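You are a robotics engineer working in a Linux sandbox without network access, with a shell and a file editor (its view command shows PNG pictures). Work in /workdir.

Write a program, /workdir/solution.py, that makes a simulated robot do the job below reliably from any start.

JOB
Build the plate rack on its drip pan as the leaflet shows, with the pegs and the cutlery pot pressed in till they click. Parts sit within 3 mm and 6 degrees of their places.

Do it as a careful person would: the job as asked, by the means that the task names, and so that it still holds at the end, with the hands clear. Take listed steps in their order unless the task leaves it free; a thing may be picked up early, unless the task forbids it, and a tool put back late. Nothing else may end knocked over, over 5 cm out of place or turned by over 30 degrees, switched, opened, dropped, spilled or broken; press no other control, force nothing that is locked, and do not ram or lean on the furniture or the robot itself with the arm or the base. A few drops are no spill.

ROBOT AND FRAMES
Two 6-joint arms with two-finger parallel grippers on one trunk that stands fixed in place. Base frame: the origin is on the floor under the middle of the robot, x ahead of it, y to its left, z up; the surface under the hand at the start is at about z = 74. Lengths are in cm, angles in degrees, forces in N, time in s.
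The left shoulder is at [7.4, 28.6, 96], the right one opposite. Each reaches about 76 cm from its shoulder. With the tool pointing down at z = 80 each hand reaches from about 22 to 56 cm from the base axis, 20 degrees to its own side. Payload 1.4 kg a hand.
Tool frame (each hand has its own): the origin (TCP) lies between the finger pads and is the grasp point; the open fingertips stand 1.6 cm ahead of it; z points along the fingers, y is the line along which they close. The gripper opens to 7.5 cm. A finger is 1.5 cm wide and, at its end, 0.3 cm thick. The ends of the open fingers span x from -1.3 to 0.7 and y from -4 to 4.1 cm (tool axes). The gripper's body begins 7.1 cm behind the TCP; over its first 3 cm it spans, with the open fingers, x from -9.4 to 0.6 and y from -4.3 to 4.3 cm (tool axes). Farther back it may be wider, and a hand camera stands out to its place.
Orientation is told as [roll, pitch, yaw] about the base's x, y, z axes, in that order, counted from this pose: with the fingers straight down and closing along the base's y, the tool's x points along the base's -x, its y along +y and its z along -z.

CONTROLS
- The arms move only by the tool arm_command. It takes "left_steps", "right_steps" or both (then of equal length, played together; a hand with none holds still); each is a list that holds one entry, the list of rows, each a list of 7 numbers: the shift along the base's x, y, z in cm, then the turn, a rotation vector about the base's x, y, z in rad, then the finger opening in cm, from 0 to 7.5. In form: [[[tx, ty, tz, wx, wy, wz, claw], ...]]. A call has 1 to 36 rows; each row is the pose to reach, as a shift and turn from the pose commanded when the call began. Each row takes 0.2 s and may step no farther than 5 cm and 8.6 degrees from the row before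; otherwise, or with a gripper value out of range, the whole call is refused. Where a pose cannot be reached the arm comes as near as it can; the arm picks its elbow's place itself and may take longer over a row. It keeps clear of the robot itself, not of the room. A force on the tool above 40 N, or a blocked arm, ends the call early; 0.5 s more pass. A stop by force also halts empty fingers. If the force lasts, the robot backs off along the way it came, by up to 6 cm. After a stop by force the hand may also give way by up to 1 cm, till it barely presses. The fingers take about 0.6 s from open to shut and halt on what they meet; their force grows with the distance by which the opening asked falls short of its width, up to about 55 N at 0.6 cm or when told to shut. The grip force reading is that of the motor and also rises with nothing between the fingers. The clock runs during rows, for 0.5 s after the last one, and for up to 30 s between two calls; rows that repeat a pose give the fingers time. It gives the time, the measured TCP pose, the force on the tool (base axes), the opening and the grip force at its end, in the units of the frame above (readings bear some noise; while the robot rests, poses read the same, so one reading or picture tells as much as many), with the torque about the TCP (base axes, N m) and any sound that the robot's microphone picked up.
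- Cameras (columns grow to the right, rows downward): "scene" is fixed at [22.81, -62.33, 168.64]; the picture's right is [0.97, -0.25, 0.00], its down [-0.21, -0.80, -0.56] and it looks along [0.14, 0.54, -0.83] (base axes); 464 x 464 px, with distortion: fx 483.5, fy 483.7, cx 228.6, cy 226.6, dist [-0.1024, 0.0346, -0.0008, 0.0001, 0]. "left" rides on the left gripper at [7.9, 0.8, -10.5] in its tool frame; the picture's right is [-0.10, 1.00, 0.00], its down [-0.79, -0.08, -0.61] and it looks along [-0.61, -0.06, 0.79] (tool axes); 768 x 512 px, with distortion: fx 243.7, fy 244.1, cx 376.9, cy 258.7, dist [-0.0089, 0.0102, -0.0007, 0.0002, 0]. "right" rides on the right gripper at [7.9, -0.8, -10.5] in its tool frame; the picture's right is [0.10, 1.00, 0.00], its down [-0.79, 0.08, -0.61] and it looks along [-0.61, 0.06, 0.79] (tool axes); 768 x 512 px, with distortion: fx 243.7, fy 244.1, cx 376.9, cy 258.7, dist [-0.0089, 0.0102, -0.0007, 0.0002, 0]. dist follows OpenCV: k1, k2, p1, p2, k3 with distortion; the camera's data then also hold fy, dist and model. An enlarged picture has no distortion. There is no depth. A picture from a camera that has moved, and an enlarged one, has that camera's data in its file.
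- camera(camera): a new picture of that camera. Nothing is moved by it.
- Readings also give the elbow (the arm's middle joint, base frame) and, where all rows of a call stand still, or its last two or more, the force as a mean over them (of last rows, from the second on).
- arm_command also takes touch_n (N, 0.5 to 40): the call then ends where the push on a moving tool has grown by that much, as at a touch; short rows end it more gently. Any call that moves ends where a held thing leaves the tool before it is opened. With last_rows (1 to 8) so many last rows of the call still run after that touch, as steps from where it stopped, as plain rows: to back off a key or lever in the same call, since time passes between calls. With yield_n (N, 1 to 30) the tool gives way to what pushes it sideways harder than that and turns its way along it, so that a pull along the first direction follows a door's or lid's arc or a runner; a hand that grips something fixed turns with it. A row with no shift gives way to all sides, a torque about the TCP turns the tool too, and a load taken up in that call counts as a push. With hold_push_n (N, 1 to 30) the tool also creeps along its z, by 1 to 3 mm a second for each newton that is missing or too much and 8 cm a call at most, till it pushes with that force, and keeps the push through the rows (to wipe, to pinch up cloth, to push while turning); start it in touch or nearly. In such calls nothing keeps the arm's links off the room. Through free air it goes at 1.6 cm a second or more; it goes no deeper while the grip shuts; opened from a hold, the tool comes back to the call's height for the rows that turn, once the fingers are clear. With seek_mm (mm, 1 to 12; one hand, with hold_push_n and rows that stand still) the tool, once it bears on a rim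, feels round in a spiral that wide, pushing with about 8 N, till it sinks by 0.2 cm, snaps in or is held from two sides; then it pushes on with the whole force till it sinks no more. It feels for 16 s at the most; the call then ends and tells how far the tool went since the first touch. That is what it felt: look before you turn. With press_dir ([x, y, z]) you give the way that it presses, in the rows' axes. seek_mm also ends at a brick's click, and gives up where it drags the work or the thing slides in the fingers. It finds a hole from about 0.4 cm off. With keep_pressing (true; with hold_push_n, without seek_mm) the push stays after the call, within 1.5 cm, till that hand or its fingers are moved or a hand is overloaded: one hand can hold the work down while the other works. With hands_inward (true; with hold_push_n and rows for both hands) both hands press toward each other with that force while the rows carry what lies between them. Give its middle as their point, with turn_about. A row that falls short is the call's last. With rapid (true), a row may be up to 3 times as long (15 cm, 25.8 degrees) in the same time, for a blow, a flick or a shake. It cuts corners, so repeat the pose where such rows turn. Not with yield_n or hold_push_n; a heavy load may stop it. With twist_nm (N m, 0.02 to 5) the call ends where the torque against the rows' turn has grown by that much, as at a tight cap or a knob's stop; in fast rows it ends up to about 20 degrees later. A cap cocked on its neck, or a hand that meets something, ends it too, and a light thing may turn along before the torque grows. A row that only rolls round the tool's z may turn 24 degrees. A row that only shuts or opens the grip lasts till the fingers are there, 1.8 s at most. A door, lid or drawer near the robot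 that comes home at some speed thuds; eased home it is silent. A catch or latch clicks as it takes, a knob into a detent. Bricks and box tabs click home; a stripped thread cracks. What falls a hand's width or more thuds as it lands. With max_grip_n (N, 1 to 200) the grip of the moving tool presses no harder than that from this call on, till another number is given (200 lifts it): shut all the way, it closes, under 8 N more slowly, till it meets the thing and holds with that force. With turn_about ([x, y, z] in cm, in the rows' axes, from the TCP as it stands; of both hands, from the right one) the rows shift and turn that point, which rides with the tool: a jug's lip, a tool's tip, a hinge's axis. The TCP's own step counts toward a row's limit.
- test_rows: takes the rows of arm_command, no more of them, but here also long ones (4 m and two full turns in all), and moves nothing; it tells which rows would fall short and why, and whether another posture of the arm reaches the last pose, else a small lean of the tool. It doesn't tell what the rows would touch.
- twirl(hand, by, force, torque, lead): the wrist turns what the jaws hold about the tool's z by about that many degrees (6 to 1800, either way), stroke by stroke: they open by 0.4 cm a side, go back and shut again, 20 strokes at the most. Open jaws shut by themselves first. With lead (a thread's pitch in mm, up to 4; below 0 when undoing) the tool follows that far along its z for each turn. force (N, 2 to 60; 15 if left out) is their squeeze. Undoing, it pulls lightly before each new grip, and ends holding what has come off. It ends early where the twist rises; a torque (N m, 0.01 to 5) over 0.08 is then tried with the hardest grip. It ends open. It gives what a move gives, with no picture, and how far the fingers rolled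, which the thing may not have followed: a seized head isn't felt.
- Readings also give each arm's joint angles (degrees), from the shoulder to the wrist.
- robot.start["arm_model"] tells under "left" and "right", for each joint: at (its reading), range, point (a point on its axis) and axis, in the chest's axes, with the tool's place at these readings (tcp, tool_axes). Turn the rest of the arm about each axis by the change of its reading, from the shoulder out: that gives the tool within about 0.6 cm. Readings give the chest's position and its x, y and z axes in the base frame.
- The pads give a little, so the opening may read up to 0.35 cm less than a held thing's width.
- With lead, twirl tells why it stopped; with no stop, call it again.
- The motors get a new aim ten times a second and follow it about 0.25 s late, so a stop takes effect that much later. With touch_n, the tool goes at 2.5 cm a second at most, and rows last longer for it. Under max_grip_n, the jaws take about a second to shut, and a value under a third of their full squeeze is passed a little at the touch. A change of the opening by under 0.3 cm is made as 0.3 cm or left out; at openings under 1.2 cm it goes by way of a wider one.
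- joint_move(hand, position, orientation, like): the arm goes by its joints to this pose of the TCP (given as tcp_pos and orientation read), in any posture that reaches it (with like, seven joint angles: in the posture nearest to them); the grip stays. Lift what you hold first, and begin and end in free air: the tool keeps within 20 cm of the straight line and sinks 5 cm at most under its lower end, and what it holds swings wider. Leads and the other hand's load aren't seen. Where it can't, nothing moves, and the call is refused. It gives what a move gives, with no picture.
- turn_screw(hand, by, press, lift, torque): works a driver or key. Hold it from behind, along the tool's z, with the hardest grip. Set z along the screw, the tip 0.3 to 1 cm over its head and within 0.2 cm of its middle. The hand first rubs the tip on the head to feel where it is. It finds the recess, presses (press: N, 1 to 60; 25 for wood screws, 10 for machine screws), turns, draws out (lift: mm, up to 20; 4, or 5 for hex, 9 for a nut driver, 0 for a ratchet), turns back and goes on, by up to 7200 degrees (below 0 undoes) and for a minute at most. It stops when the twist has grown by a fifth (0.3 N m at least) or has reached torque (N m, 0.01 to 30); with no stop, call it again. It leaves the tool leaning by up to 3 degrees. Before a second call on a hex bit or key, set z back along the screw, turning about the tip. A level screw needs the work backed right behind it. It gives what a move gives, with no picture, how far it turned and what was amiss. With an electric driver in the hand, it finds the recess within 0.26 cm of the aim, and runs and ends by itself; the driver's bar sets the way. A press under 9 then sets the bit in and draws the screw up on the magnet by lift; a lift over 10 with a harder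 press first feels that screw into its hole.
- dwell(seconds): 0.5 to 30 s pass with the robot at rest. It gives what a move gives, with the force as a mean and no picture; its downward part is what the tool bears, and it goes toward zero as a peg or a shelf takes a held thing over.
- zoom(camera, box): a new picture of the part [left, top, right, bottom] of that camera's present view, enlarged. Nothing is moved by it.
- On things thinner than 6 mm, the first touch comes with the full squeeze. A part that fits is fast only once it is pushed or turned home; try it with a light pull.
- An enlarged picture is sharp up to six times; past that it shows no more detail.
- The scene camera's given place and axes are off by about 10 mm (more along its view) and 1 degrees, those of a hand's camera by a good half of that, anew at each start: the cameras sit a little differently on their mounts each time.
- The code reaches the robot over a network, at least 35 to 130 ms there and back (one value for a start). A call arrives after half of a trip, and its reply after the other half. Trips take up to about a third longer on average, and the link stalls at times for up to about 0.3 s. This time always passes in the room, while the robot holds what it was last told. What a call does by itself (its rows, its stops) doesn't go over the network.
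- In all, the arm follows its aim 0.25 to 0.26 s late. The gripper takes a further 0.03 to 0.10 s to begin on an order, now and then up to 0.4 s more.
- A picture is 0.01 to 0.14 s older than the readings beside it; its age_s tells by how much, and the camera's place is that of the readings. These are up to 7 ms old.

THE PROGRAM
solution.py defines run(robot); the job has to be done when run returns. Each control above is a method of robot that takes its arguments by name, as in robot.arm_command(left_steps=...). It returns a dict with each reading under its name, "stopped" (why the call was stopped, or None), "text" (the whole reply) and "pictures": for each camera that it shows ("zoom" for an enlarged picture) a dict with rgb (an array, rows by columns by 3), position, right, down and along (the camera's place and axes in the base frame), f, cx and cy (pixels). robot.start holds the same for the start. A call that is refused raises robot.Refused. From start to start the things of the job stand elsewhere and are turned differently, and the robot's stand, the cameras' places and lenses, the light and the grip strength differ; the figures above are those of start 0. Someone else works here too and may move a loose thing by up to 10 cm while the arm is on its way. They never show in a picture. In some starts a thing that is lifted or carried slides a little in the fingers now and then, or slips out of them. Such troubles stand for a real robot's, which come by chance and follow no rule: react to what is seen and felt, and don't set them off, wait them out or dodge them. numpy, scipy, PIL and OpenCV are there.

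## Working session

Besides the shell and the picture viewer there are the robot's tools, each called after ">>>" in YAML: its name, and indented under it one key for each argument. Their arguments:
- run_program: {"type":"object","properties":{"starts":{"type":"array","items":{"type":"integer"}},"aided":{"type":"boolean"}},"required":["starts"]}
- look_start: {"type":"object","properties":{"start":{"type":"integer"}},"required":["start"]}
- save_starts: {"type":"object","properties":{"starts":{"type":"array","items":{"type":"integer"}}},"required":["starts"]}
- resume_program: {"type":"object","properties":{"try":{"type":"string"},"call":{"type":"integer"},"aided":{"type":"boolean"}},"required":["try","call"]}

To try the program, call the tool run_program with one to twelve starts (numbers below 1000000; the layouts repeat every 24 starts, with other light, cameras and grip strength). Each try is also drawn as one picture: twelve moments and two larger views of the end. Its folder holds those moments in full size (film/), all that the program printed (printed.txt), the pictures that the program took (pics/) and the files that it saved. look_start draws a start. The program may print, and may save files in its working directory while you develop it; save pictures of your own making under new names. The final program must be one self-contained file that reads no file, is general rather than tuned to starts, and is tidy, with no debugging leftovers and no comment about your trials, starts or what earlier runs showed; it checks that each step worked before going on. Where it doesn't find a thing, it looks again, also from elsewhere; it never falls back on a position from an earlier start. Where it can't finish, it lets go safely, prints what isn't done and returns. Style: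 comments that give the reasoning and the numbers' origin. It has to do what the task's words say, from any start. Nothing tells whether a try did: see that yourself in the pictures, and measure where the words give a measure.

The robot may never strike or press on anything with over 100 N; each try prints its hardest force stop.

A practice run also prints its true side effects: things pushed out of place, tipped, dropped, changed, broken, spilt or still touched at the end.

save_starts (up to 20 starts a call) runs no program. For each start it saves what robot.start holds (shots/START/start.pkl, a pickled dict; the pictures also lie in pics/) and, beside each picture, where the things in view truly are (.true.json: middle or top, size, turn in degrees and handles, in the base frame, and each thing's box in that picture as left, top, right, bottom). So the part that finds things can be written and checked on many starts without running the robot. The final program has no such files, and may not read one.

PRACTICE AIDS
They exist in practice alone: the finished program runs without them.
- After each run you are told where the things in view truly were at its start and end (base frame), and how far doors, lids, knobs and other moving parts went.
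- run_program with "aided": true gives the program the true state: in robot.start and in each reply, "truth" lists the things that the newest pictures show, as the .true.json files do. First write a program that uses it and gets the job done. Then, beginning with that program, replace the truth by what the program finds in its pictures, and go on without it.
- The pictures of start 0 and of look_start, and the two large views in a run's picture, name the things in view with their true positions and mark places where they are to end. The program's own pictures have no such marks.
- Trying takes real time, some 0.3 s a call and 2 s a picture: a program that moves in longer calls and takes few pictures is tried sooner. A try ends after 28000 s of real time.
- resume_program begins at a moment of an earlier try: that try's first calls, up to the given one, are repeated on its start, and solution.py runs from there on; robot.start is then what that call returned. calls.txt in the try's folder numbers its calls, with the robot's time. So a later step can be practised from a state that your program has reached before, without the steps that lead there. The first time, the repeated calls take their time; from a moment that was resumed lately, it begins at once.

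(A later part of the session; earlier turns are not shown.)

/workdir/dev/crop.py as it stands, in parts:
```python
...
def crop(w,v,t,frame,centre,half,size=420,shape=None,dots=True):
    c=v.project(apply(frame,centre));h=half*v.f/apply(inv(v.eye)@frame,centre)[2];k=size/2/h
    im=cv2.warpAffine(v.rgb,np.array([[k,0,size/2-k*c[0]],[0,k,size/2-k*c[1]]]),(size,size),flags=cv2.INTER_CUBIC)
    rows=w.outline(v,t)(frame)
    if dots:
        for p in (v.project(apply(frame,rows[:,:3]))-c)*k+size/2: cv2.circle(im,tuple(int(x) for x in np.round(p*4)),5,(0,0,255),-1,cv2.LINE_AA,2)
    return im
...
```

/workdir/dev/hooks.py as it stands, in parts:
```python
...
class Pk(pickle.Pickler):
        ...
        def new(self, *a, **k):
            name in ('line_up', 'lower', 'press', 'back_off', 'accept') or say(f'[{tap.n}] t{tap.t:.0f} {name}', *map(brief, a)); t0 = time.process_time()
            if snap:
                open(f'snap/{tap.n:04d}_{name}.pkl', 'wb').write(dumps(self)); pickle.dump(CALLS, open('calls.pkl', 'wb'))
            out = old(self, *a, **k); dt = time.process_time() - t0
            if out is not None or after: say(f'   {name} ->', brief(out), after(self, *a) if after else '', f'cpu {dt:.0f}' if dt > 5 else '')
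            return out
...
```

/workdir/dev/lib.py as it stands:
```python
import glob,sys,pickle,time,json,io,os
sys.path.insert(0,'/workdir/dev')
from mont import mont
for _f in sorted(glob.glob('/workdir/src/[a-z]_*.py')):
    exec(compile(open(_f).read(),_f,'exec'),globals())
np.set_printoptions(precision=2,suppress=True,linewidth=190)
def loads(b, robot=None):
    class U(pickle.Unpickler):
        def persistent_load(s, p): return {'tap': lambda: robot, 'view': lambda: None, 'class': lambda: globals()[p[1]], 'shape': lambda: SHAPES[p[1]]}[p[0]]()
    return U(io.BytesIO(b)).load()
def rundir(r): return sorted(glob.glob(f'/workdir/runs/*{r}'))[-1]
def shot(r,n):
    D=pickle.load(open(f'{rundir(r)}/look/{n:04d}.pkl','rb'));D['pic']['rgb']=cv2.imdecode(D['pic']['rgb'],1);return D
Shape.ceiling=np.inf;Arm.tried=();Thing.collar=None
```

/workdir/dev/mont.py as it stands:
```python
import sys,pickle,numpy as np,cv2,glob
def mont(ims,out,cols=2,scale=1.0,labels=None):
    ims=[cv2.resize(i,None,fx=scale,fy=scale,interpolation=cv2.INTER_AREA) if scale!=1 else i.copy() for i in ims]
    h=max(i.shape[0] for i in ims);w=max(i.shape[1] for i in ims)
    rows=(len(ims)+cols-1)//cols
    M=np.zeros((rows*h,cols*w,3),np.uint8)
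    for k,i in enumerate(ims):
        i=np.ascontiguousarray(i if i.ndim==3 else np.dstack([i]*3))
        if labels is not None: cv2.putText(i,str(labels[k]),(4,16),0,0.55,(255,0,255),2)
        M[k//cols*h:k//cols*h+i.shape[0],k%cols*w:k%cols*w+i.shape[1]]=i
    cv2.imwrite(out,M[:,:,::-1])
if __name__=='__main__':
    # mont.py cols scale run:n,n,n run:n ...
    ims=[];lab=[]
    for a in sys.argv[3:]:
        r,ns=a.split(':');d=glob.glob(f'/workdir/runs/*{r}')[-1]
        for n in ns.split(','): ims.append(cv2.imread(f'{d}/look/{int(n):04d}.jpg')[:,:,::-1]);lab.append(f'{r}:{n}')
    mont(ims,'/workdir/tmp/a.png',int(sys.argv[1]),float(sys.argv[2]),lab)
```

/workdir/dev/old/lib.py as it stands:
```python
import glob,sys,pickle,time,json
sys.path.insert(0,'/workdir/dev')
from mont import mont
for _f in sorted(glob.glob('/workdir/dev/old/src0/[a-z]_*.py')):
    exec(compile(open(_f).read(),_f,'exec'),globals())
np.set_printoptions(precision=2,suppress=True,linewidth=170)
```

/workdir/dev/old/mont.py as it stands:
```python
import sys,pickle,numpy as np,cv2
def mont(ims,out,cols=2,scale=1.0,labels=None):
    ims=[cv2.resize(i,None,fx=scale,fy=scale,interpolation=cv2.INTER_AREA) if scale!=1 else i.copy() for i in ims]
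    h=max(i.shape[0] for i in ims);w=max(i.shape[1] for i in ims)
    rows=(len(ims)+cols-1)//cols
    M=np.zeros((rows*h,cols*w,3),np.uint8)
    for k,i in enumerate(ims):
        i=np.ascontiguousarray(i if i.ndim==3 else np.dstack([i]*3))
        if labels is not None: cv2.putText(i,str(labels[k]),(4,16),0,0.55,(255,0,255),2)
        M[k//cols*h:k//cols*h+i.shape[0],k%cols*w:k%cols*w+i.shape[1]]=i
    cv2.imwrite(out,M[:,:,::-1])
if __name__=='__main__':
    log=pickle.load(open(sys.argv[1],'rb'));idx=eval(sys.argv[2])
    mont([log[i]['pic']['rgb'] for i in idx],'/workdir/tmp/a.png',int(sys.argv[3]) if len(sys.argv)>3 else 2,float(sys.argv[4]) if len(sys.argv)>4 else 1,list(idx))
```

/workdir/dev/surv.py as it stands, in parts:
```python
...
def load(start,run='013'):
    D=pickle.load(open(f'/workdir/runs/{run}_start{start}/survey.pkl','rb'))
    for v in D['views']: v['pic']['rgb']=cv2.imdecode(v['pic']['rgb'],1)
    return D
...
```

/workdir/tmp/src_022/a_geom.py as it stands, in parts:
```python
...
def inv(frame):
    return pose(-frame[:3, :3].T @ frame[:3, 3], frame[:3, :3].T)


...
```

```bash
cd /workdir; cat > tmp/t5.py <<'EOF'
exec(open('/workdir/dev/lib.py').read())
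r='022_start30'
import glob
for f in sorted(glob.glob(rundir(r)+'/look/*.pkl')):
    n=int(f[-8:-4])
    if n>262: break
    D=pickle.load(open(f,'rb')); j=loads(D['post']); p=j.kit[-1] if j.kit[-1].kind=='pot' else [t for t in j.kit if t.kind=='pot'][0]
    if p.frame is not None and p.last_fit: print(n,(inv(j.stand.frame)@p.frame)[:3,3],p.frame[:3,3],p.frame[:3,2])
C=pickle.load(open(rundir(r)+'/calls.pkl','rb'))
for n in range(226,241):
    name,k,o=C[n-1]; print(n,name,o.get('t'),o.get('right_tcp_pos'),o.get('right_elbow'),o.get('left_tcp_pos'),o.get('right_ft_force'))
EOF
python tmp/t5.py; python - <<'EOF'
from PIL import Image
a=[Image.open(f'/workdir/runs/022_start30/film/{n}.png').convert('RGB') for n in ('00_0s','03_180s','04_280s','05_434s')]
print(a[0].size)
w,h=a[0].size
o=Image.new('RGB',(4*400,400))
for i,x in enumerate(a): o.paste(x.crop((int(w*.25),int(h*.55),int(w*.7),h)).resize((400,400),Image.LANCZOS),(400*i,0))
o.save('/workdir/tmp/a.png')
EOF
```

```text
97 [ -8.64 -17.54   3.72] [ 33.36 -18.2   77.67] [ 0.79 -0.61  0.  ]
101 [ -8.65 -17.57   3.73] [ 33.35 -18.2   77.69] [ 0.79 -0.61 -0.  ]
111 [ -8.64 -17.59   3.74] [ 33.34 -18.21  77.7 ] [ 0.79 -0.61 -0.  ]
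123 [ -8.64 -17.6    3.74] [ 33.33 -18.21  77.7 ] [ 0.79 -0.61 -0.  ]
133 [ -8.64 -17.6    3.75] [ 33.33 -18.21  77.7 ] [ 0.79 -0.61 -0.  ]
135 [ -8.64 -17.6    3.74] [ 33.33 -18.22  77.7 ] [ 0.79 -0.61 -0.  ]
137 [ -8.64 -17.6    3.74] [ 33.33 -18.22  77.69] [ 0.79 -0.61  0.  ]
144 [ -8.64 -17.6    3.73] [ 33.33 -18.22  77.68] [ 0.79 -0.61  0.  ]
148 [ -8.64 -17.6    3.73] [ 33.33 -18.22  77.68] [ 0.79 -0.61  0.  ]
226 arm_command 309.1 [57.13, 12.53, 85.41] [25.58, -13.91, 108.3] [45.44, 22.05, 89.43] [3.1, 2.8, 10.6]
227 arm_command 312.7 [57.25, 12.9, 85.93] [25.59, -13.81, 108.2] [45.44, 22.05, 89.43] [-4.4, -3.4, 1.0]
228 arm_command 314.1 [57.24, 12.91, 85.97] [25.49, -13.8, 108.19] [45.44, 22.05, 89.43] [0.6, 2.2, 0.6]
229 arm_command 315.9 [53.04, 8.92, 89.48] [21.78, -17.1, 114.89] [45.44, 22.05, 89.42] [4.0, 3.5, -1.5]
230 arm_command 322.8 [53.03, 8.91, 89.48] [21.78, -17.1, 114.89] [22.56, 53.51, 99.61] [2.0, 1.1, -0.1]
231 arm_command 325.4 [52.78, -18.15, 88.05] [17.9, -26.9, 120.28] [22.53, 53.51, 99.64] [1.1, 0.1, -0.8]
232 zoom None None None None None
233 arm_command 327.5 [57.37, -16.89, 83.72] [23.22, -25.41, 117.2] [22.53, 53.51, 99.65] [-3.0, -0.7, 1.1]
234 zoom None None None None None
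235 arm_command 328.9 [57.67, -17.18, 83.48] [23.41, -25.5, 117.0] [22.53, 53.51, 99.65] [-1.3, -0.4, 1.5]
236 arm_command 329.9 [57.75, -17.16, 83.53] [23.5, -25.5, 117.0] [22.53, 53.52, 99.65] [-1.7, -0.8, 1.2]
237 arm_command 331.3 [57.84, -17.27, 86.39] [22.5, -25.78, 117.69] [22.53, 53.52, 99.66] [4.6, 1.8, -0.4]
238 zoom None None None None None
239 arm_command 335.1 [56.59, 7.68, 93.3] [25.39, -15.89, 110.6] [22.55, 53.51, 99.66] [-6.5, -4.4, -1.5]
240 zoom None None None None None
(640, 400)
```

View /workdir/tmp/a.png

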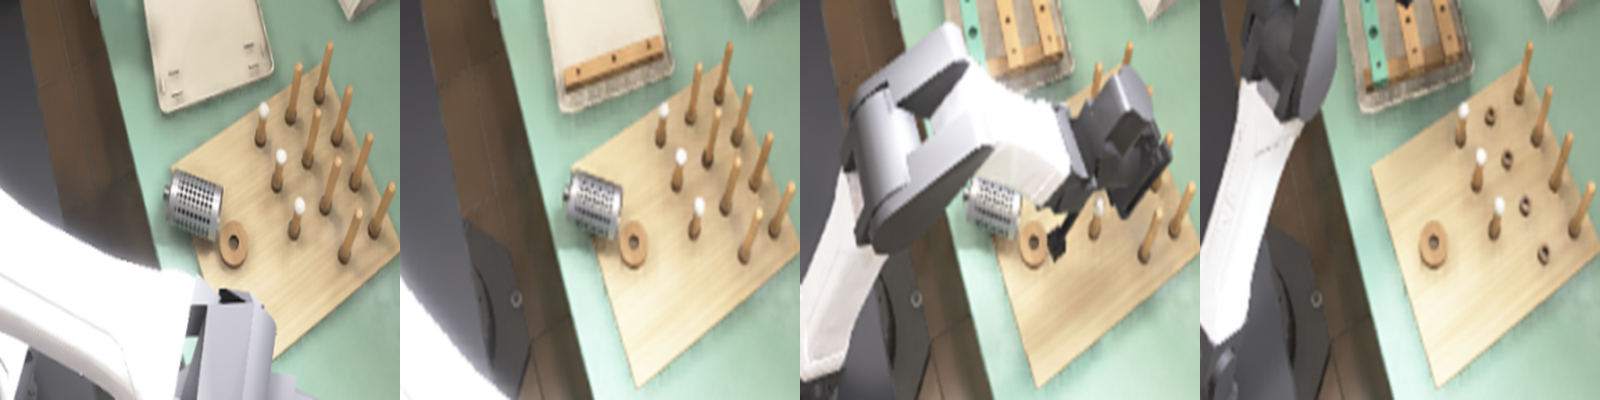

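```bash
cd /workdir; python dev/mont.py 3 0.7 022_start28:386,387,389,390,393,394; cat src/d_view.py
```

```text
# ---------------------------------------------------------------------------------------------
# Pictures, and fitting outlines to their edges
# ---------------------------------------------------------------------------------------------

EDGE_BINS = 8          # directions that edges are sorted into
EDGE_WORTH = 40        # the errors along an outline are alike, so it counts as this many points at most
SWELL = 0.04           # cm by which shading and blur may make a whole outline seem wider or narrower
DICE = np.random.default_rng(0)


def camera_pose(picture):
    axes = np.column_stack([picture["right"], picture["down"], picture["along"]])
    return pose(picture["position"], Rotation.from_matrix(axes).as_matrix())


def edge_bins(normals):
    return np.round(np.arctan2(normals[:, 1], normals[:, 0]) * EDGE_BINS / math.pi).astype(int) % EDGE_BINS


class Fit:
    """How a part lies in a picture: the step from where it was expected, that step's covariance and
    chi-square, how well each outline point met an edge (0 to 1), and which of the points are marks."""

    def __init__(self, step, cov, surprise, met, marked):
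        self.step, self.cov, self.surprise, self.met, self.marked = step, cov, surprise, met, marked
        self.support, self.score = met.mean(), met @ (1 + marked)
        self.marks = met[marked].mean() if marked.sum() > 8 else self.support


class View:
    """An enlarged (hence undistorted) picture and the pose `eye` of the camera that took it."""

    def __init__(self, picture, eye):
        self.rgb, self.eye = np.ascontiguousarray(picture["rgb"], np.uint8), eye
        self.f, self.centre = float(picture["f"]), np.array([picture["cx"], picture["cy"]], float) - 0.33
        self.size = np.array(self.rgb.shape[1::-1])
        # Hue counts more than lightness, because shadows draw edges in lightness alone.
        lab = cv2.cvtColor(self.rgb.astype(np.float32) / 255, cv2.COLOR_RGB2Lab) * np.float32([1, 1.5, 1.5])
        self.lab = cv2.GaussianBlur(lab, (0, 0), 0.9)
        grain = max(0.1, float(np.median(norm(self.lab[::4, 2::4] - self.lab[::4, :-2:4]))) / 2)
        self.faint = 2.5 * grain + 0.3  # the contrast at which an edge counts half
        self.covered = np.zeros(self.rgb.shape[:2], np.uint8)
        self.maps, self.arm, self.q = {}, None, None

    def pixels(self, local):
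        """Where points given in the camera's frame show."""
        return self.centre + self.f * local[..., :2] / np.maximum(local[..., 2:], 0.1)

    def project(self, points):
        return self.pixels(apply(inv(self.eye), points))

    def on_level(self, pixels, z):
        """The points at height z that show at these pixels."""
        flat = (np.asarray(pixels, float) - self.centre) / self.f
        ray = np.concatenate([flat, np.ones_like(flat[..., :1])], -1) @ self.eye[:3, :3].T
        return self.eye[:3, 3] + ray * ((z - self.eye[2, 3]) / np.minimum(ray[..., 2:], -1e-3))

    def cover_gripper(self, mount, opening, margin):
        """Mask the fingers and the palm; mount is the camera's pose in the tool's frame."""
        finger = np.r_[FINGER, [(0.6, 2.7, -6.3), (0.6, 0, -6.3), (-7, 0, -4.3)]] + [0, opening / 2, 0]
        palm = [(0.8, y, z) for y in (-5, 5) for z in (-5.3, -9)]
        self.covered[:] = 0
        for part in (finger, finger * [1, -1, 1], palm):
            corners = apply(inv(mount), part)
            corners = np.concatenate([corners + [dx, dy, 0] for dx in (-margin, margin) for dy in (-margin, margin)])
            cv2.fillConvexPoly(self.covered, cv2.convexHull(self.pixels(corners).astype(np.int32)), 1)

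    def shows(self, pixels, margin=3):
        inside = ((pixels >= margin) & (pixels < self.size - 1 - margin)).all(-1)
        at = np.where(inside[..., None], pixels, 0).astype(int)
        return inside & (self.covered[at[..., 1], at[..., 0]] == 0)

    def sample(self, pixels, image):
        flat = pixels.reshape(len(pixels), -1, 2).astype(np.float32)
        values = cv2.remap(image, flat, None, cv2.INTER_LINEAR, borderMode=cv2.BORDER_REPLICATE)
        return values.reshape(pixels.shape[:-1] + values.shape[2:])

    def lay_out(self, rows, frame):
        """For outline rows of a part at this pose: their pixels, outward normals, pixels per cm,
        and the pixels' shift with a step of the part."""
        seen = inv(self.eye) @ frame
        local = apply(seen, rows[:, :3])
        at, depth = self.pixels(local), np.maximum(local[:, 2:], 0.1)
        normal = unit(self.pixels(local + 0.01 * rows[:, 3:6] @ seen[:3, :3].T) - at)[:, ::-1] * [1, -1]
        outward = self.pixels(local + 0.01 * rows[:, 6:9] @ seen[:3, :3].T) - at
        normal *= np.where((normal * outward).sum(1) < 0, -1, 1)[:, None]
        shift = (self.eye[:3, :2].T - (local[:, :2] / depth)[..., None] * self.eye[:3, 2]) * (self.f / depth)[..., None]
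        lever = rows[:, :3] @ frame[:3, :3].T
        return at, normal, self.f / depth[:, 0], np.concatenate([shift, np.cross(lever[:, None], shift)], -1)

    def edge_maps(self, reach):
        """At half size, for each direction: how good an edge (0 to 255) there is within `reach` pixels."""
        if not self.maps:
            small = cv2.resize(self.lab, None, fx=0.5, fy=0.5, interpolation=cv2.INTER_AREA)
            gx, gy = cv2.Sobel(small, -1, 1, 0, scale=1 / 12), cv2.Sobel(small, -1, 0, 1, scale=1 / 12)
            xx, xy, yy = (gx * gx).sum(2), (gx * gy).sum(2), (gy * gy).sum(2)
            angles = np.arange(EDGE_BINS) * math.pi / EDGE_BINS
            across = np.sqrt(np.abs([c * c * xx + 2 * c * s * xy + s * s * yy
                                     for c, s in zip(np.cos(angles).tolist(), np.sin(angles).tolist())]))
            contrast = np.maximum(0, across - 1.5 * np.roll(across, EDGE_BINS // 2, 0))
            self.maps[0] = np.uint8(255 * contrast / (contrast + self.faint) * (self.covered[::2, ::2] == 0))
        if reach not in self.maps:
            disc = cv2.getStructuringElement(cv2.MORPH_ELLIPSE, (2 * (reach // 3) + 1,) * 2)
            self.maps[reach] = np.array([cv2.GaussianBlur(cv2.dilate(layer, disc), (0, 0), reach / 5)
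                                         for layer in self.maps[0]])
        return self.maps[reach]

    def search(self, rows, frame, prior):
        """The step, drawn from the prior covariance, that lays the outline best on the edges.
        Many are tried on blurred edges, then the best are varied on ever sharper ones."""
        rows = rows[::len(rows) // 160 + 1]
        at, normal, _, shift = self.lay_out(rows, frame)
        stiffness, root = np.einsum("nij,nik->jk", shift, shift) / len(rows), np.linalg.cholesky(prior)
        widths = np.sqrt(np.abs(np.linalg.eigvalsh(root.T @ stiffness @ root)))
        if widths.max() < 1.5:
            return np.zeros(6)
        bins = edge_bins(normal)
        reach = next((r for r in (2, 4, 8) if np.maximum(1, 3 * widths / r).prod() < 3000), 16)
        count = int(min(6000, 100 + 2 * np.maximum(1, 3 * widths / reach).prod()))
        steps, weights = 1.3 * DICE.standard_normal((count, 6)) @ root.T, 1 + rows[:, 10]
        steps[0] = 0
        while True:
            maps = self.edge_maps(reach)
            x, y = ((at[:, k] + steps @ shift[:, k].T + 0.5).clip(0, self.size[k] - 1).astype(int) // 2 for k in (0, 1))
            score = maps[bins, y, x] @ weights / (255 * weights.sum())
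            score -= 0.002 * (np.linalg.solve(root, steps.T) ** 2).sum(0)
            best = steps[np.argsort(-score)[:30]]
            if reach == 1:
                return best[0]
            reach //= 2
            near = np.linalg.cholesky(np.linalg.inv(np.linalg.inv(prior) + stiffness / (0.7 * reach) ** 2))
            steps = np.r_[best, np.repeat(best, 30, 0) + DICE.standard_normal((900, 6)) @ near.T]

    def edges_near(self, at, normal, shade, reach):
        """The offsets along the normals and the strengths (0 to 1) of the three best edges near each point."""
        offsets = np.arange(-reach - 2, reach + 3)
        across = at[:, None] + offsets[:, None] * normal[:, None]
        aside = np.array([-1.2, 0, 1.2])[:, None] * (normal[:, ::-1] * [1, -1])[:, None]
        profile = self.sample(across[:, :, None] + aside[:, None], self.lab).mean(2)
        slope = (profile[:, 2:] - profile[:, :-2]) / 2
        contrast = np.where(shade[:, None] == 0, norm(slope), np.maximum(1e-3, slope[..., 0] * shade[:, None]))
        before, middle, after = contrast[:, :-2], contrast[:, 1:-1], contrast[:, 2:]
        peak = middle / (middle + self.faint) * ((middle > before) & (middle >= after) & self.shows(across[:, 2:-2]))
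        exact = offsets[2:-2] + 0.5 * (after - before) / np.maximum(2 * middle - before - after, 1e-6)
        best = np.argsort(-peak, axis=1)[:, :3]
        peak = np.take_along_axis(peak, best, 1)
        return np.take_along_axis(exact, best, 1) * (peak > 0), peak * (peak > 0.3)

    def fit(self, outline, frame, prior, vague=np.zeros((0, 6))):
        """Fit a part that is expected at `frame`; outline(frame) gives its visible rows. The outline's swell
        and the `vague` steps are further unknowns, so that small faults of the outline don't pass for moves."""
        rows = outline(frame)
        if len(rows) < 15:
            return None
        extra, doubt = np.zeros(1 + len(vague)), np.linalg.inv(block_diag(prior, SWELL ** 2, np.eye(len(vague))))
        step = np.r_[self.search(rows, frame, prior), extra]
        for reach in (6, 3):
            start = np.r_[step[:6], extra]
            rows = outline(nudged(frame, step[:6]))
            if len(rows) < 15:
                return None
            at, normal, scale, shift = self.lay_out(rows, nudged(frame, step[:6]))
            slope = np.einsum("ni,nij->nj", normal, shift)
            slope = np.c_[slope, scale, slope @ vague.T]
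            noise = np.hypot(0.5, 0.02 * scale)  # half a pixel, and 0.2 mm for the shapes' bevels
            offsets, strengths = self.edges_near(at, normal, rows[:, 9], round(reach * np.median(noise)) + 1)
            for blur in np.geomspace(reach / 2, 1, 5):
                miss = (offsets - (slope @ (step - start))[:, None]) / (blur * noise[:, None])
                weight = strengths ** 2 * np.exp(-0.5 * miss ** 2)
                weight *= min(1.0, EDGE_WORTH / len(rows)) / (weight.sum(1, keepdims=True) + 0.05)
                scaled = slope / (blur * noise[:, None])
                cov = np.linalg.inv(doubt + scaled.T @ (scaled * weight.sum(1)[:, None]))
                step = step + cov @ (scaled.T @ (weight * miss).sum(1) - doubt @ step)
        met = (strengths * np.exp(-0.5 * (miss / 1.5) ** 2)).max(1)
        return Fit(step[:6], cov[:6, :6], step[:6] @ doubt[:6, :6] @ step[:6], met, rows[:, 10] > 0)
```

View /workdir/tmp/a.png

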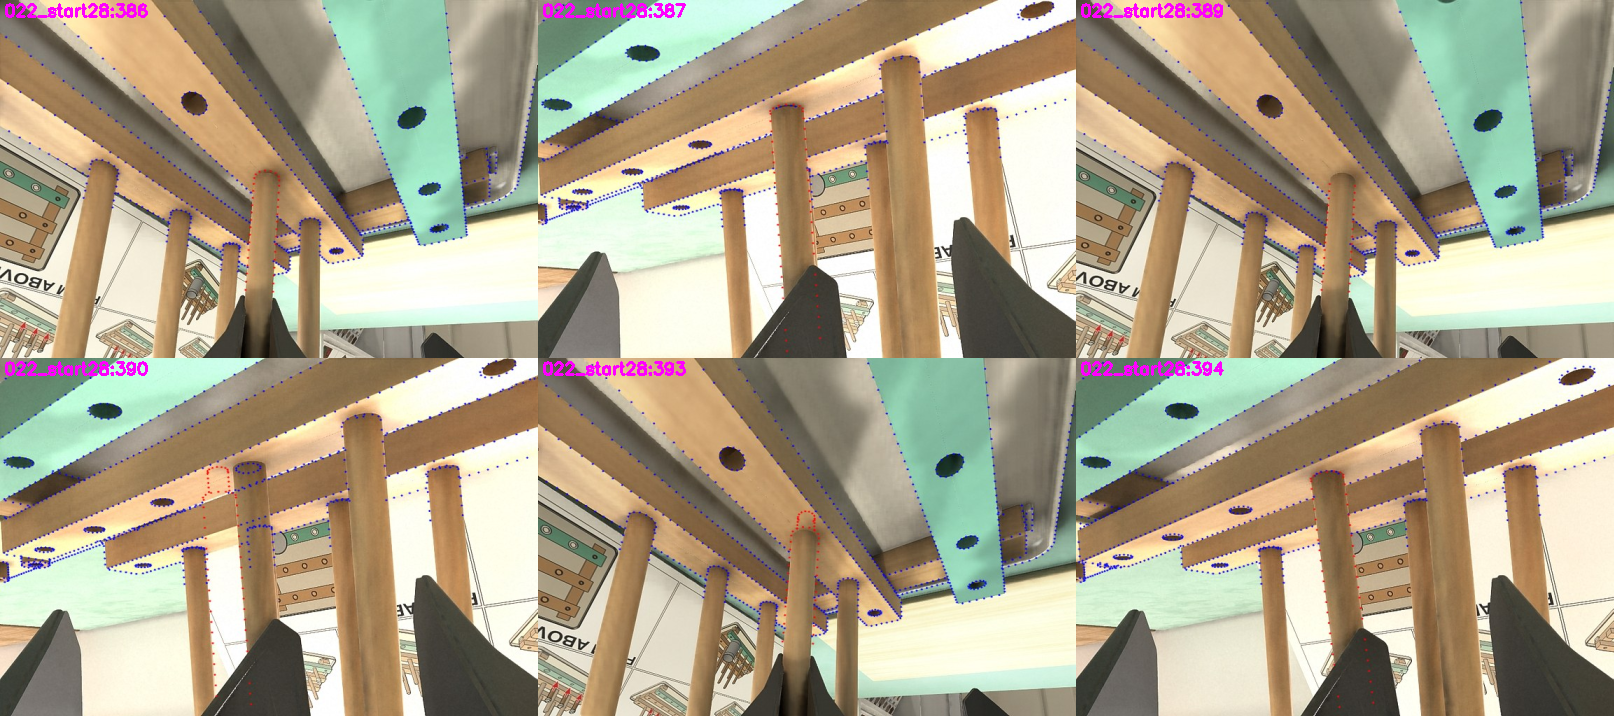

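```bash
cd /workdir; dev/lg 022_start24 150 185 | cut -c1-200; echo; dev/lg 022_start24 214 222 | cut -c1-200; echo; dev/lg 022_start24 256 300 | grep -v "look . st" | cut -c1-200
```

```text
  [151] look l RK+69/68:0.10 pl+77/77:0.06 pl+65/69:0.03 fo+67/53:0.05 pa+69/71:0.01 st+72/58:0.03 gr*+75/68:0.01
  [153] look r RK+77/72:0.22 pl+87/85:0.05 pl+88/85:0.02 fo+70/82:0.02 fo+71/51:0.06 pa+62/69:0.03 st+69/53:0.08 gr+83/81:0.10
  [155] look r RK+79/78:0.16 pl+89/89:0.02 pl+88/88:0.01 fo+71/79:0.03 pa+68/71:0.01 st+69/49:0.03 gr+86/80:0.06
  [160] look r RK+80/77:0.31 pl+89/89:0.13 pl+86/82:0.02 fo+69/77:0.03 pa+70/72:0.02 st+68/48:0.04 gr*+82/83:0.12
   pass_over -> None inhand [-0.02  0.01  0.1  -0.7   0.32  0.14] w 2.75 
   fetch -> green rail  
[160] t242 fit front rail green rail
  [162] look r RK+66/52:0.18 pl+77/70:0.02 pl+86/84:0.02 fo-33/11:0.04 pa+38/38:0.01 st+65/59:0.04 po+63/67:0.04 gr*+92/92:0.01
  [164] look r RK+54/41:0.18 pl-20/7:0.15 pl+63/58:0.11 st+68/64:0.05 po+64/71:0.04 gr*+89/97:0.01
  [165] steer [-0.14  0.    0.12] -> [-0.14  0.02  0.04] F [ 0.3 -0.7 -0.4] play 0.12
  [166] look r RK-51/33:0.02 st+66/63:0.01 po+63/70:0.03 gr*+89/97:0.01
  [167] look r RK+49/33:0.14 pl-14/0:0.02 pl+61/48:0.04 st+66/63:0.16 po+63/68:0.04 gr*+89/97:0.00
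  [168] steer [-0.17  0.05  0.01] -> [-0.11  0.04 -0.  ] F [-0.4 -0.5  0.6] play 0.14
  [169] look r RK+52/33:0.03 pl-15/5:0.01 pl+62/48:0.02 st+67/64:0.02 po+64/72:0.02 gr*+89/97:0.01
  [170] steer [-0.13  0.05 -0.  ] -> [ 0.03  0.05 -0.01] F [-0.7  0.  -0.3] play 0.14
  [171] look r RK+54/35:0.06 pl-11/0:0.01 pl+64/53:0.04 st+66/63:0.02 po+63/69:0.03 gr*+89/97:0.00
   line_up -> None [[-0.01, 0.06, 1.94], [-0.02, -0.04, 1.83]] tilt 0.3 F [-0.7  0.  -0.3] 
  [172] steer* [-0.    0.05  0.94] -> [ 0.05 -0.02  0.06] F [-0.3 -0.2  0.2] play -0.14
  [173] steer* [ 0.05 -0.02  0.39] -> [ 0.04 -0.04  0.04] F [-0.7 -0.9  0.9] play -0.14
  [174] steer* [ 0.04 -0.04  0.37] -> [ 0.04 -0.03  0.07] F [ 0.3 -1.1  0.4] play -0.14
  [175] steer* [ 0.04 -0.03  0.4 ] -> [ 0.02 -0.03  0.04] F [ 0.6 -0.3  0.3] play -0.14
  [176] steer* [ 0.02 -0.03  0.37] -> [ 0.02 -0.04  0.28] F [1.5 0.6 9.5] play 0.05
  [177] look r st+57/49:0.10 po+60/72:0.04
  [178] look r st+55/48:0.10 po+60/72:0.06
[178] t261 recover the green rail and the pan did not show where expected
[178] t261 lose pan
[179] t263 survey
  [182] look l st+69/53:0.14
  [184] look l st+56/48:0.21 po+63/61:0.02

  [215] look r RK+66/54:0.07 pl+76/65:0.02 pl+84/81:0.03 fo-58/23:0.17 pa+41/41:0.01 st+68/59:0.09 po+59/67:0.05 gr*+91/90:0.01
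  [217] look r RK+57/43:0.11 pl-26/17:0.14 pl+67/61:0.06 st+68/64:0.04 po+64/71:0.02 gr*+87/96:0.02
  [218] steer [ 0.   -0.    0.19] -> [-0.03 -0.06 -0.01] F [-0.1  0.7 -0.5] play -0.13
  [219] look r RK-50/32:0.04 st+67/64:0.02 po+62/71:0.01 gr*+86/95:0.02
  [220] look r RK-51/32:0.08 st+67/64:0.10 po+62/71:0.03 gr*+87/96:0.01
[220] t329 recover the pan did not show where expected
[220] t329 lose pan
[221] t331 survey

  [256] look r RK+63/51:0.13 pl+74/58:0.06 pl+84/79:0.01 fo-59/26:0.38 pa+34/34:0.01 st+68/59:0.04 po+60/67:0.04 gr*+91/89:0.01
  [258] look r RK+55/36:0.10 pl-22/9:0.14 pl+65/53:0.06 st+67/63:0.04 po+63/71:0.02 gr*+84/96:0.02
  [259] steer [-0.09  0.1   0.21] -> [-0.04 -0.01  0.06] F [ 0.4 -0.2  1.1] play 0.14
  [260] look r RK-53/32:0.01 st+67/63:0.02 po+65/72:0.01 gr*+76/97:0.00
  [261] look r RK-50/31:0.09 st+66/62:0.10 po+64/71:0.02 gr*+87/95:0.02
[261] t393 recover the pan did not show where expected
[261] t393 lose pan
[262] t395 set_down green rail
  [265] steer* [-0.02 -0.16  1.24] -> [ 0.08 -0.02  0.04] F [0.2 0.7 0.2] play 0.14
  [266] steer* [ 0.08 -0.02  0.37] -> [ 0.04 -0.07  0.07] F [-0.3  0.  -0.5] play 0.09
  [267] steer* [ 0.04 -0.07  0.4 ] -> [ 0.07 -0.05  0.1 ] F [ 0.4 -0.7  0.1] play 0.05
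  [268] steer* [ 0.07 -0.05  0.43] -> [ 0.1  -0.01  0.11] F [1.2 0.7 0.3] play 0.11
  [269] steer* [ 0.1  -0.01  0.44] -> [ 0.07 -0.05  0.11] F [ 0.7 -1.7 -0.5] play -0.07
  [270] steer* [ 0.07 -0.05  0.44] -> [ 0.08 -0.01  0.12] F [-0.5  0.6 -0.3] play -0.14
  [271] steer* [ 0.08 -0.01  0.45] -> [ 0.06 -0.01  0.15] F [-0.3  0.5  1.3] play 0.11
  [272] steer* [ 0.06 -0.01  0.48] -> [-0.2   0.11  0.29] F [ 1.4 -0.1  6.5] play 0.12
  [273] steer* [0. 0. 0.] -> [0.01 0.04 0.08] F [ 0.5 -0.5 -1.5] play -0.03
[275] t411 survey
  [284] look l gr+74/73:0.13
  [288] look l gr+76/72:0.18
  [290] look l 
  [292] look l 
  [298] look r gr+82/82:0.05
```

```bash
cd /workdir; cat src/c_shapes.py
```

```text
# ---------------------------------------------------------------------------------------------
# The kit. Sizes (cm) are measured on enlarged hand-camera pictures. A part's frame has z up as
# the part sits in the rack, x along its length, and its origin in the face that it rests on.
# ---------------------------------------------------------------------------------------------

TABLE_Z = 74.0
BOARD = np.array([25.9, 31.9, 0.8])      # the board that the pegs stand on
PAN_HALF, PAN_RIM, PAN_FLOOR, PAN_CORNER = np.array([15.77, 11.08]), 1.37, 0.4, 1.6
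LUG_HEIGHT = 0.55                        # three lugs in each corner take a foot's end: middles, half sizes
LUGS = [((10.46, 7.55), (0.15, 1.0)), ((13.54, 7.55), (0.15, 1.0)), ((12.0, 9.82), (1.0, 0.15))]
FOOT = np.array([18.9, 2.32, 2.2])
PIN_X, PIN_RADIUS, PIN_HEIGHT = (-6.8, 0.0, 6.8), 0.4, 1.5
RAIL = np.array([28.0, 2.8, 1.78])
PIN_HOLE_X, PEG_HOLE_X, HOLE_RADIUS, POT_HOLE_RADIUS = 12.0, (-7.5, -2.5, 2.5, 7.5), 0.48, 0.8
PEG_RADIUS, CAP_RADIUS, CAP_HEIGHT, TENON_RADIUS, TENON = 0.65, 0.83, 1.1, 0.4, 1.2
CHAMFER = 0.15                           # on the ends of pins and tenons
PEG_HEIGHT = {"long peg": 10.5, "short peg": 6.4}
POT_RADIUS, POT_HEIGHT, POT_WALL, STUB_RADIUS = 2.9, 8.4, 0.2, 0.73
COLLAR_RADIUS, COLLAR_TOP = 0.99, 2.12
RING_AT, RING_RADIUS, RING_TOP = (0.0, -10.0), 2.3, 2.2
STAND_SLOTS = ([("long peg", (x, y)) for y in (12.5, 6.25) for x in (-9, -3, 3, 9)]
               + [("short peg", (x, 0)) for x in (-9, -3, 3)])


def stroke(points, outward, shade=0, mark=0, spacing=0.4):
    """Outline rows along a run of points: point, tangent, outward direction, shade and mark.

    shade is +1 where the inside is darker, -1 where it is lighter and 0 where that is open.
    mark is 1 on the features that tell a part from its neighbours and from shadows."""
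    points = np.asarray(points, float)
    run = np.r_[0, np.cumsum(norm(np.diff(points, axis=0)))]
    count = max(2, round(run[-1] / spacing))
    at = (np.arange(count) + 0.5) * run[-1] / count
    piece = np.searchsorted(run, at) - 1
    tangent = unit(np.diff(points, axis=0))[piece]
    outward = np.cross(tangent, UP) if outward is None else np.tile(outward, (count, 1))
    return np.c_[points[piece] + tangent * (at - run[piece])[:, None], tangent, outward, np.tile([shade, mark], (count, 1))]


def circle(x, y, z, radius, shade=0, mark=1):
    angle = np.linspace(0, math.tau, max(14, int(radius * 16)), endpoint=False)
    outward = np.c_[np.cos(angle), np.sin(angle), 0 * angle]
    return np.c_[[x, y, z] + radius * outward, np.cross(UP, outward), outward, np.tile([shade, mark], (len(angle), 1))]


def moved_rows(frame, rows):
    return np.c_[apply(frame, rows[:, :3]), rows[:, 3:6] @ frame[:3, :3].T, rows[:, 6:9] @ frame[:3, :3].T, rows[:, 9:]]


class Shape:
    """Boxes (middle, size), upright rods (x, y, bottom, top, radius) and lines that show on them.
    Plain boxes, and all above the ceiling, are in the way but give no outline."""

    def __init__(self, boxes=(), rods=(), lines=(), plain=(), ceiling=np.inf):
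        self.boxes, self.rods, self.lines, self.plain = list(boxes), list(rods), list(lines), list(plain)
        self.ceiling = ceiling
        solids = [(*middle, *np.divide(size, 2), 0) for middle, size in self.boxes + self.plain]
        solids += [(x, y, (low + high) / 2, r, r, (high - low) / 2, 1) for x, y, low, high, r in self.rods]
        solids = np.reshape(solids, (-1, 7))
        self.middles, self.halves, self.round = solids[:, :3], solids[:, 3:6], solids[:, 6] > 0
        self.low, self.high = (self.middles - self.halves).min(0), (self.middles + self.halves).max(0)

    def bearing(self, other, x, y, z, ceiling=np.inf):
        """This shape with another one, made of rods and lines, standing on it."""
        rods = [np.add(rod, (x, y, z, z, 0)) for rod in other.rods]
        lines = [moved_rows(pose((x, y, z)), rows) for rows in other.lines]
        return Shape(self.boxes, self.rods + rods, self.lines + lines, self.plain, ceiling)

    def outline(self, eye):
        """The rows of all edges that face the eye."""
        rows = list(self.lines)
        for middle, half in zip(self.middles[:len(self.boxes)], self.halves):
            for axis, a, b in ((0, 1, 2), (1, 2, 0), (2, 0, 1)):
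                for sa, sb in itertools.product((-1, 1), repeat=2):
                    if half[axis] > 0.5 and (sa * (eye - middle)[a] > half[a] or sb * (eye - middle)[b] > half[b]):
                        corner, run = np.zeros(3), np.zeros(3)
                        corner[[a, b]], run[axis] = (sa, sb), half[axis] - 0.1
                        rows.append(stroke([middle + corner * half - run, middle + corner * half + run], corner))
        for x, y, low, high, radius in self.rods:
            toward = math.atan2(eye[1] - y, eye[0] - x)
            aside = math.acos(radius / max(radius, math.hypot(eye[0] - x, eye[1] - y)))
            for angle in (toward - aside, toward + aside) if high - low > 0.5 else ():
                outward = np.array([math.cos(angle), math.sin(angle), 0])
                ends = [[x, y, low + 0.15], [x, y, high - 0.15]] + radius * outward
                rows.append(stroke(ends, outward, mark=high - low < 2, spacing=min(0.4, (high - low) / 6)))
        rows = np.vstack(rows)
        return rows[rows[:, 2] < self.ceiling]

    def hides(self, points, eye, shrink=0.06):
        """Which of the points lie behind one of the solids, shrunk a little, as seen from the eye."""
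        start, ray, half = points[:, None] - self.middles, (eye - points)[:, None] + 1e-9, self.halves - shrink
        near, far = (-half - start) / ray, (half - start) / ray
        enter, leave = np.minimum(near, far).max(-1), np.maximum(near, far).min(-1)
        closest = -(start * ray)[..., :2].sum(-1) / (ray ** 2)[..., :2].sum(-1)
        closest = np.clip(closest, np.maximum(enter, 0), leave)
        through = ~self.round | (norm((start + closest[..., None] * ray)[..., :2]) < half[:, 0])
        return ((enter < leave) & (leave > 0) & (enter < 1) & through).any(1)

    def distance(self, points):
        off = np.abs(points[:, None] - self.middles)
        off[:, self.round, :2] = norm(off[:, self.round, :2])[..., None] * [1, 0]
        off -= self.halves
        return (norm(np.maximum(off, 0)) + np.minimum(off.max(-1), 0)).min(-1)

    def balls(self):
        """Rows of x, y, z and radius along each solid's longest axis, as thick as the solid."""
        rows = []
        for middle, half in zip(self.middles, self.halves):
            radius = np.sort(half)[1]
            run = np.eye(3)[half.argmax()] * (half.max() - 0.6 * radius)
            count = int(2 * half.max() / max(radius, 0.6)) + 1 if half.min() > 0.2 else 0
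            rows.append(np.linspace((*(middle - run), radius), (*(middle + run), radius), count))
        return np.vstack(rows)


class Balls:
    """A solid made of balls, given as rows of x, y, z and radius."""

    def __init__(self, rows):
        self.middles, self.radii = rows[:, :3], rows[:, 3]
        self.low, self.high = self.middles.min(0), self.middles.max(0)

    def hides(self, points, eye):
        ray = unit(eye - points)
        along = (self.middles @ ray.T).T - (points * ray).sum(1, keepdims=True)
        return ((along > 0) & (cdist(points, self.middles, "sqeuclidean") - along ** 2 < self.radii ** 2)).any(1)

    def distance(self, points):
        return (cdist(points, self.middles) - self.radii).min(1)


def block(size):
    return (0, 0, size[2] / 2), size


def pan_shape():
    angle = np.linspace(0, math.tau, 32, endpoint=False) + math.pi / 32
    way = np.c_[np.cos(angle), np.sin(angle)]
    rim = np.c_[(PAN_HALF - PAN_CORNER) * np.sign(way) + PAN_CORNER * way, np.full(32, PAN_RIM)]
    walls = [block([*2 * PAN_HALF, PAN_FLOOR])]
    for sign in (-1, 1):
        walls.append(((sign * (PAN_HALF[0] - 0.3), 0, 0.65), (0.5, 2 * PAN_HALF[1] - 1, 1.3)))
        walls.append(((0, sign * (PAN_HALF[1] - 0.3), 0.65), (2 * PAN_HALF[0] - 1, 0.5, 1.3)))
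    ring = np.array([(1, 1), (-1, 1), (-1, -1), (1, -1), (1, 1)])
    lugs = [stroke(np.c_[corner * middle + ring * half, [PAN_FLOOR + LUG_HEIGHT] * 5], None, shade=-1, spacing=0.5)
            for corner in ring[:4] for middle, half in LUGS]
    return Shape(lines=[stroke(np.r_[rim, rim[:1]], None, shade=-1, mark=1), *lugs], plain=walls)


def rail_shape(last_radius):
    holes = [(x, HOLE_RADIUS) for x in (-PIN_HOLE_X, PIN_HOLE_X) + PEG_HOLE_X[:3]] + [(PEG_HOLE_X[3], last_radius)]
    return Shape([block(RAIL)], lines=[circle(x, 0, RAIL[2], radius, shade=1) for x, radius in holes])


def peg_shape(height, cap):
    rods = [(0, 0, -TENON, 0, TENON_RADIUS), (0, 0, 0, height - cap, PEG_RADIUS)]
    lines = [circle(0, 0, -TENON + CHAMFER, TENON_RADIUS), circle(0, 0, 0, PEG_RADIUS)]
    if cap:
        rods.append((0, 0, height - cap, height, CAP_RADIUS))
        lines.append(circle(0, 0, height - cap, CAP_RADIUS))
    return Shape(rods=rods, lines=lines + [circle(0, 0, height, CAP_RADIUS if cap else PEG_RADIUS)])


def pot_shape():
    bevel = 0.33
    return Shape(rods=[(0, 0, -TENON, 0, STUB_RADIUS), (0, 0, 0, bevel, POT_RADIUS - POT_WALL), (0, 0, bevel, POT_HEIGHT, POT_RADIUS)],
                 lines=[circle(0, 0, -TENON + 0.08, STUB_RADIUS), circle(0, 0, 0, STUB_RADIUS),
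                        circle(0, 0, 0, POT_RADIUS - POT_WALL, mark=0), circle(0, 0, bevel, POT_RADIUS, mark=0),
                        circle(0, 0, POT_HEIGHT, POT_RADIUS, mark=0), circle(0, 0, POT_HEIGHT, POT_RADIUS - POT_WALL, shade=1)])


def stand_shape(slots):
    """The peg board with its collars, the pot's ring, and pegs in the given slots."""
    shape = Shape([block(BOARD)],
                  [(x, y, BOARD[2], COLLAR_TOP, COLLAR_RADIUS) for _, (x, y) in STAND_SLOTS]
                  + [(*RING_AT, BOARD[2], RING_TOP, RING_RADIUS)],
                  [circle(x, y, z, radius, shade) for _, (x, y) in STAND_SLOTS for z, radius, shade in (
                      (BOARD[2], COLLAR_RADIUS, 1), (COLLAR_TOP, COLLAR_RADIUS, 0), (COLLAR_TOP, HOLE_RADIUS, 1))]
                  + [circle(*RING_AT, RING_TOP, RING_RADIUS)])
    for kind, (x, y) in slots:
        shape = shape.bearing(SHAPES[kind], x, y, COLLAR_TOP)
    return shape


SHAPES = {
    "pan": pan_shape(),
    "foot": Shape([block(FOOT)], [(x, 0, FOOT[2], FOOT[2] + PIN_HEIGHT - CHAMFER, PIN_RADIUS) for x in PIN_X],
                  [circle(x, 0, FOOT[2] + z, PIN_RADIUS) for x in PIN_X for z in (0, PIN_HEIGHT - CHAMFER)]),
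    "plain rail": rail_shape(HOLE_RADIUS),
    "green rail": rail_shape(POT_HOLE_RADIUS),
    "long peg": peg_shape(PEG_HEIGHT["long peg"], 0),
    "short peg": peg_shape(PEG_HEIGHT["short peg"], CAP_HEIGHT),
    "pot": pot_shape(),
}
SHAPES["stand"] = stand_shape(STAND_SLOTS)
# The robot's own chest plate with the posts of its arms, in the base frame.
CHEST = Shape(rods=[(6, y, 85, 100, 5.5) for y in (-30, 30)], plain=[((0, 0, 82.5), (32.4, 90, 6.4))])

# A finger's silhouette as the hand camera sees it (tool axes, y from the finger's inner face):
# down the back edge, across the tip and up the outer front edge.
FINGER = np.array([(-3.1, 0, -2.1), (-0.64, 0, 1.21), (0.6, 0, 1.21), (0.6, 0.25, 1.21), (0.6, 0.47, 0),
                   (0.6, 0.75, -1.5), (0.6, 1.59, -3.5)])


def finger_outline(opening):
    sides = [(FINGER + [0, opening / 2, 0]) * [1, sign, 1] for sign in (-1, 1)]
    return np.vstack([stroke(side[part], np.multiply(outward, [1, sign, 1]), shade=1, mark=1, spacing=0.2)
                      for side, sign in zip(sides, (-1, 1))
                      for part, outward in ((slice(0, 3), (0, -1, 0)), (slice(2, 4), (0, 0, 1)), (slice(3, 7), (0, 1, 0)))])


def hand_balls(opening):
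    """The hand as rows of x, y, z and radius in the tool's frame. A finger is a wedge that widens
    toward -x; behind the palm come the motor, the camera's bracket and the camera."""
    finger = np.vstack([
        np.linspace((0.45, 0.15, 1.4, 0.2), (0.2, 0.4, -1.5, 0.4), 5),
        np.linspace((0.0, 0.6, -2.6, 0.6), (-0.6, 1.25, -5.8, 1.25), 3),
        np.linspace((-0.4, 0.15, 1.4, 0.2), (-3.0, 0.4, -1.5, 0.45), 6),
        np.linspace((-4.0, 0.6, -2.8, 0.65), (-8.4, 1.2, -6.0, 1.25), 4),
        [(-1.4, 0.4, -1.4, 0.45), (-2.0, 0.8, -3.4, 0.8), (-3.6, 1.25, -5.6, 1.25)]]) + [0, opening / 2, 0, 0]
    palm = [(x, y, -8.0, 1.35) for x in (-8.4, -5.8, -3.2, -0.7) for y in (-3.2, -1.1, 1.1, 3.2)]
    return np.vstack([finger, finger * [1, -1, 1, 1], palm,
                      np.linspace((-4.4, 0, -11.5, 3.1), (-4.4, 0, -17.5, 3.3), 3),
                      np.linspace((0.0, 0, -11.5, 1.1), (6.0, 0, -11.5, 1.1), 4), [(8.5, 0, -11.3, 2.4)]])
```

```bash
cd /workdir; python dev/mont.py 2 0.85 022_start24:162,164,177,178
```

```text
(no output)
```

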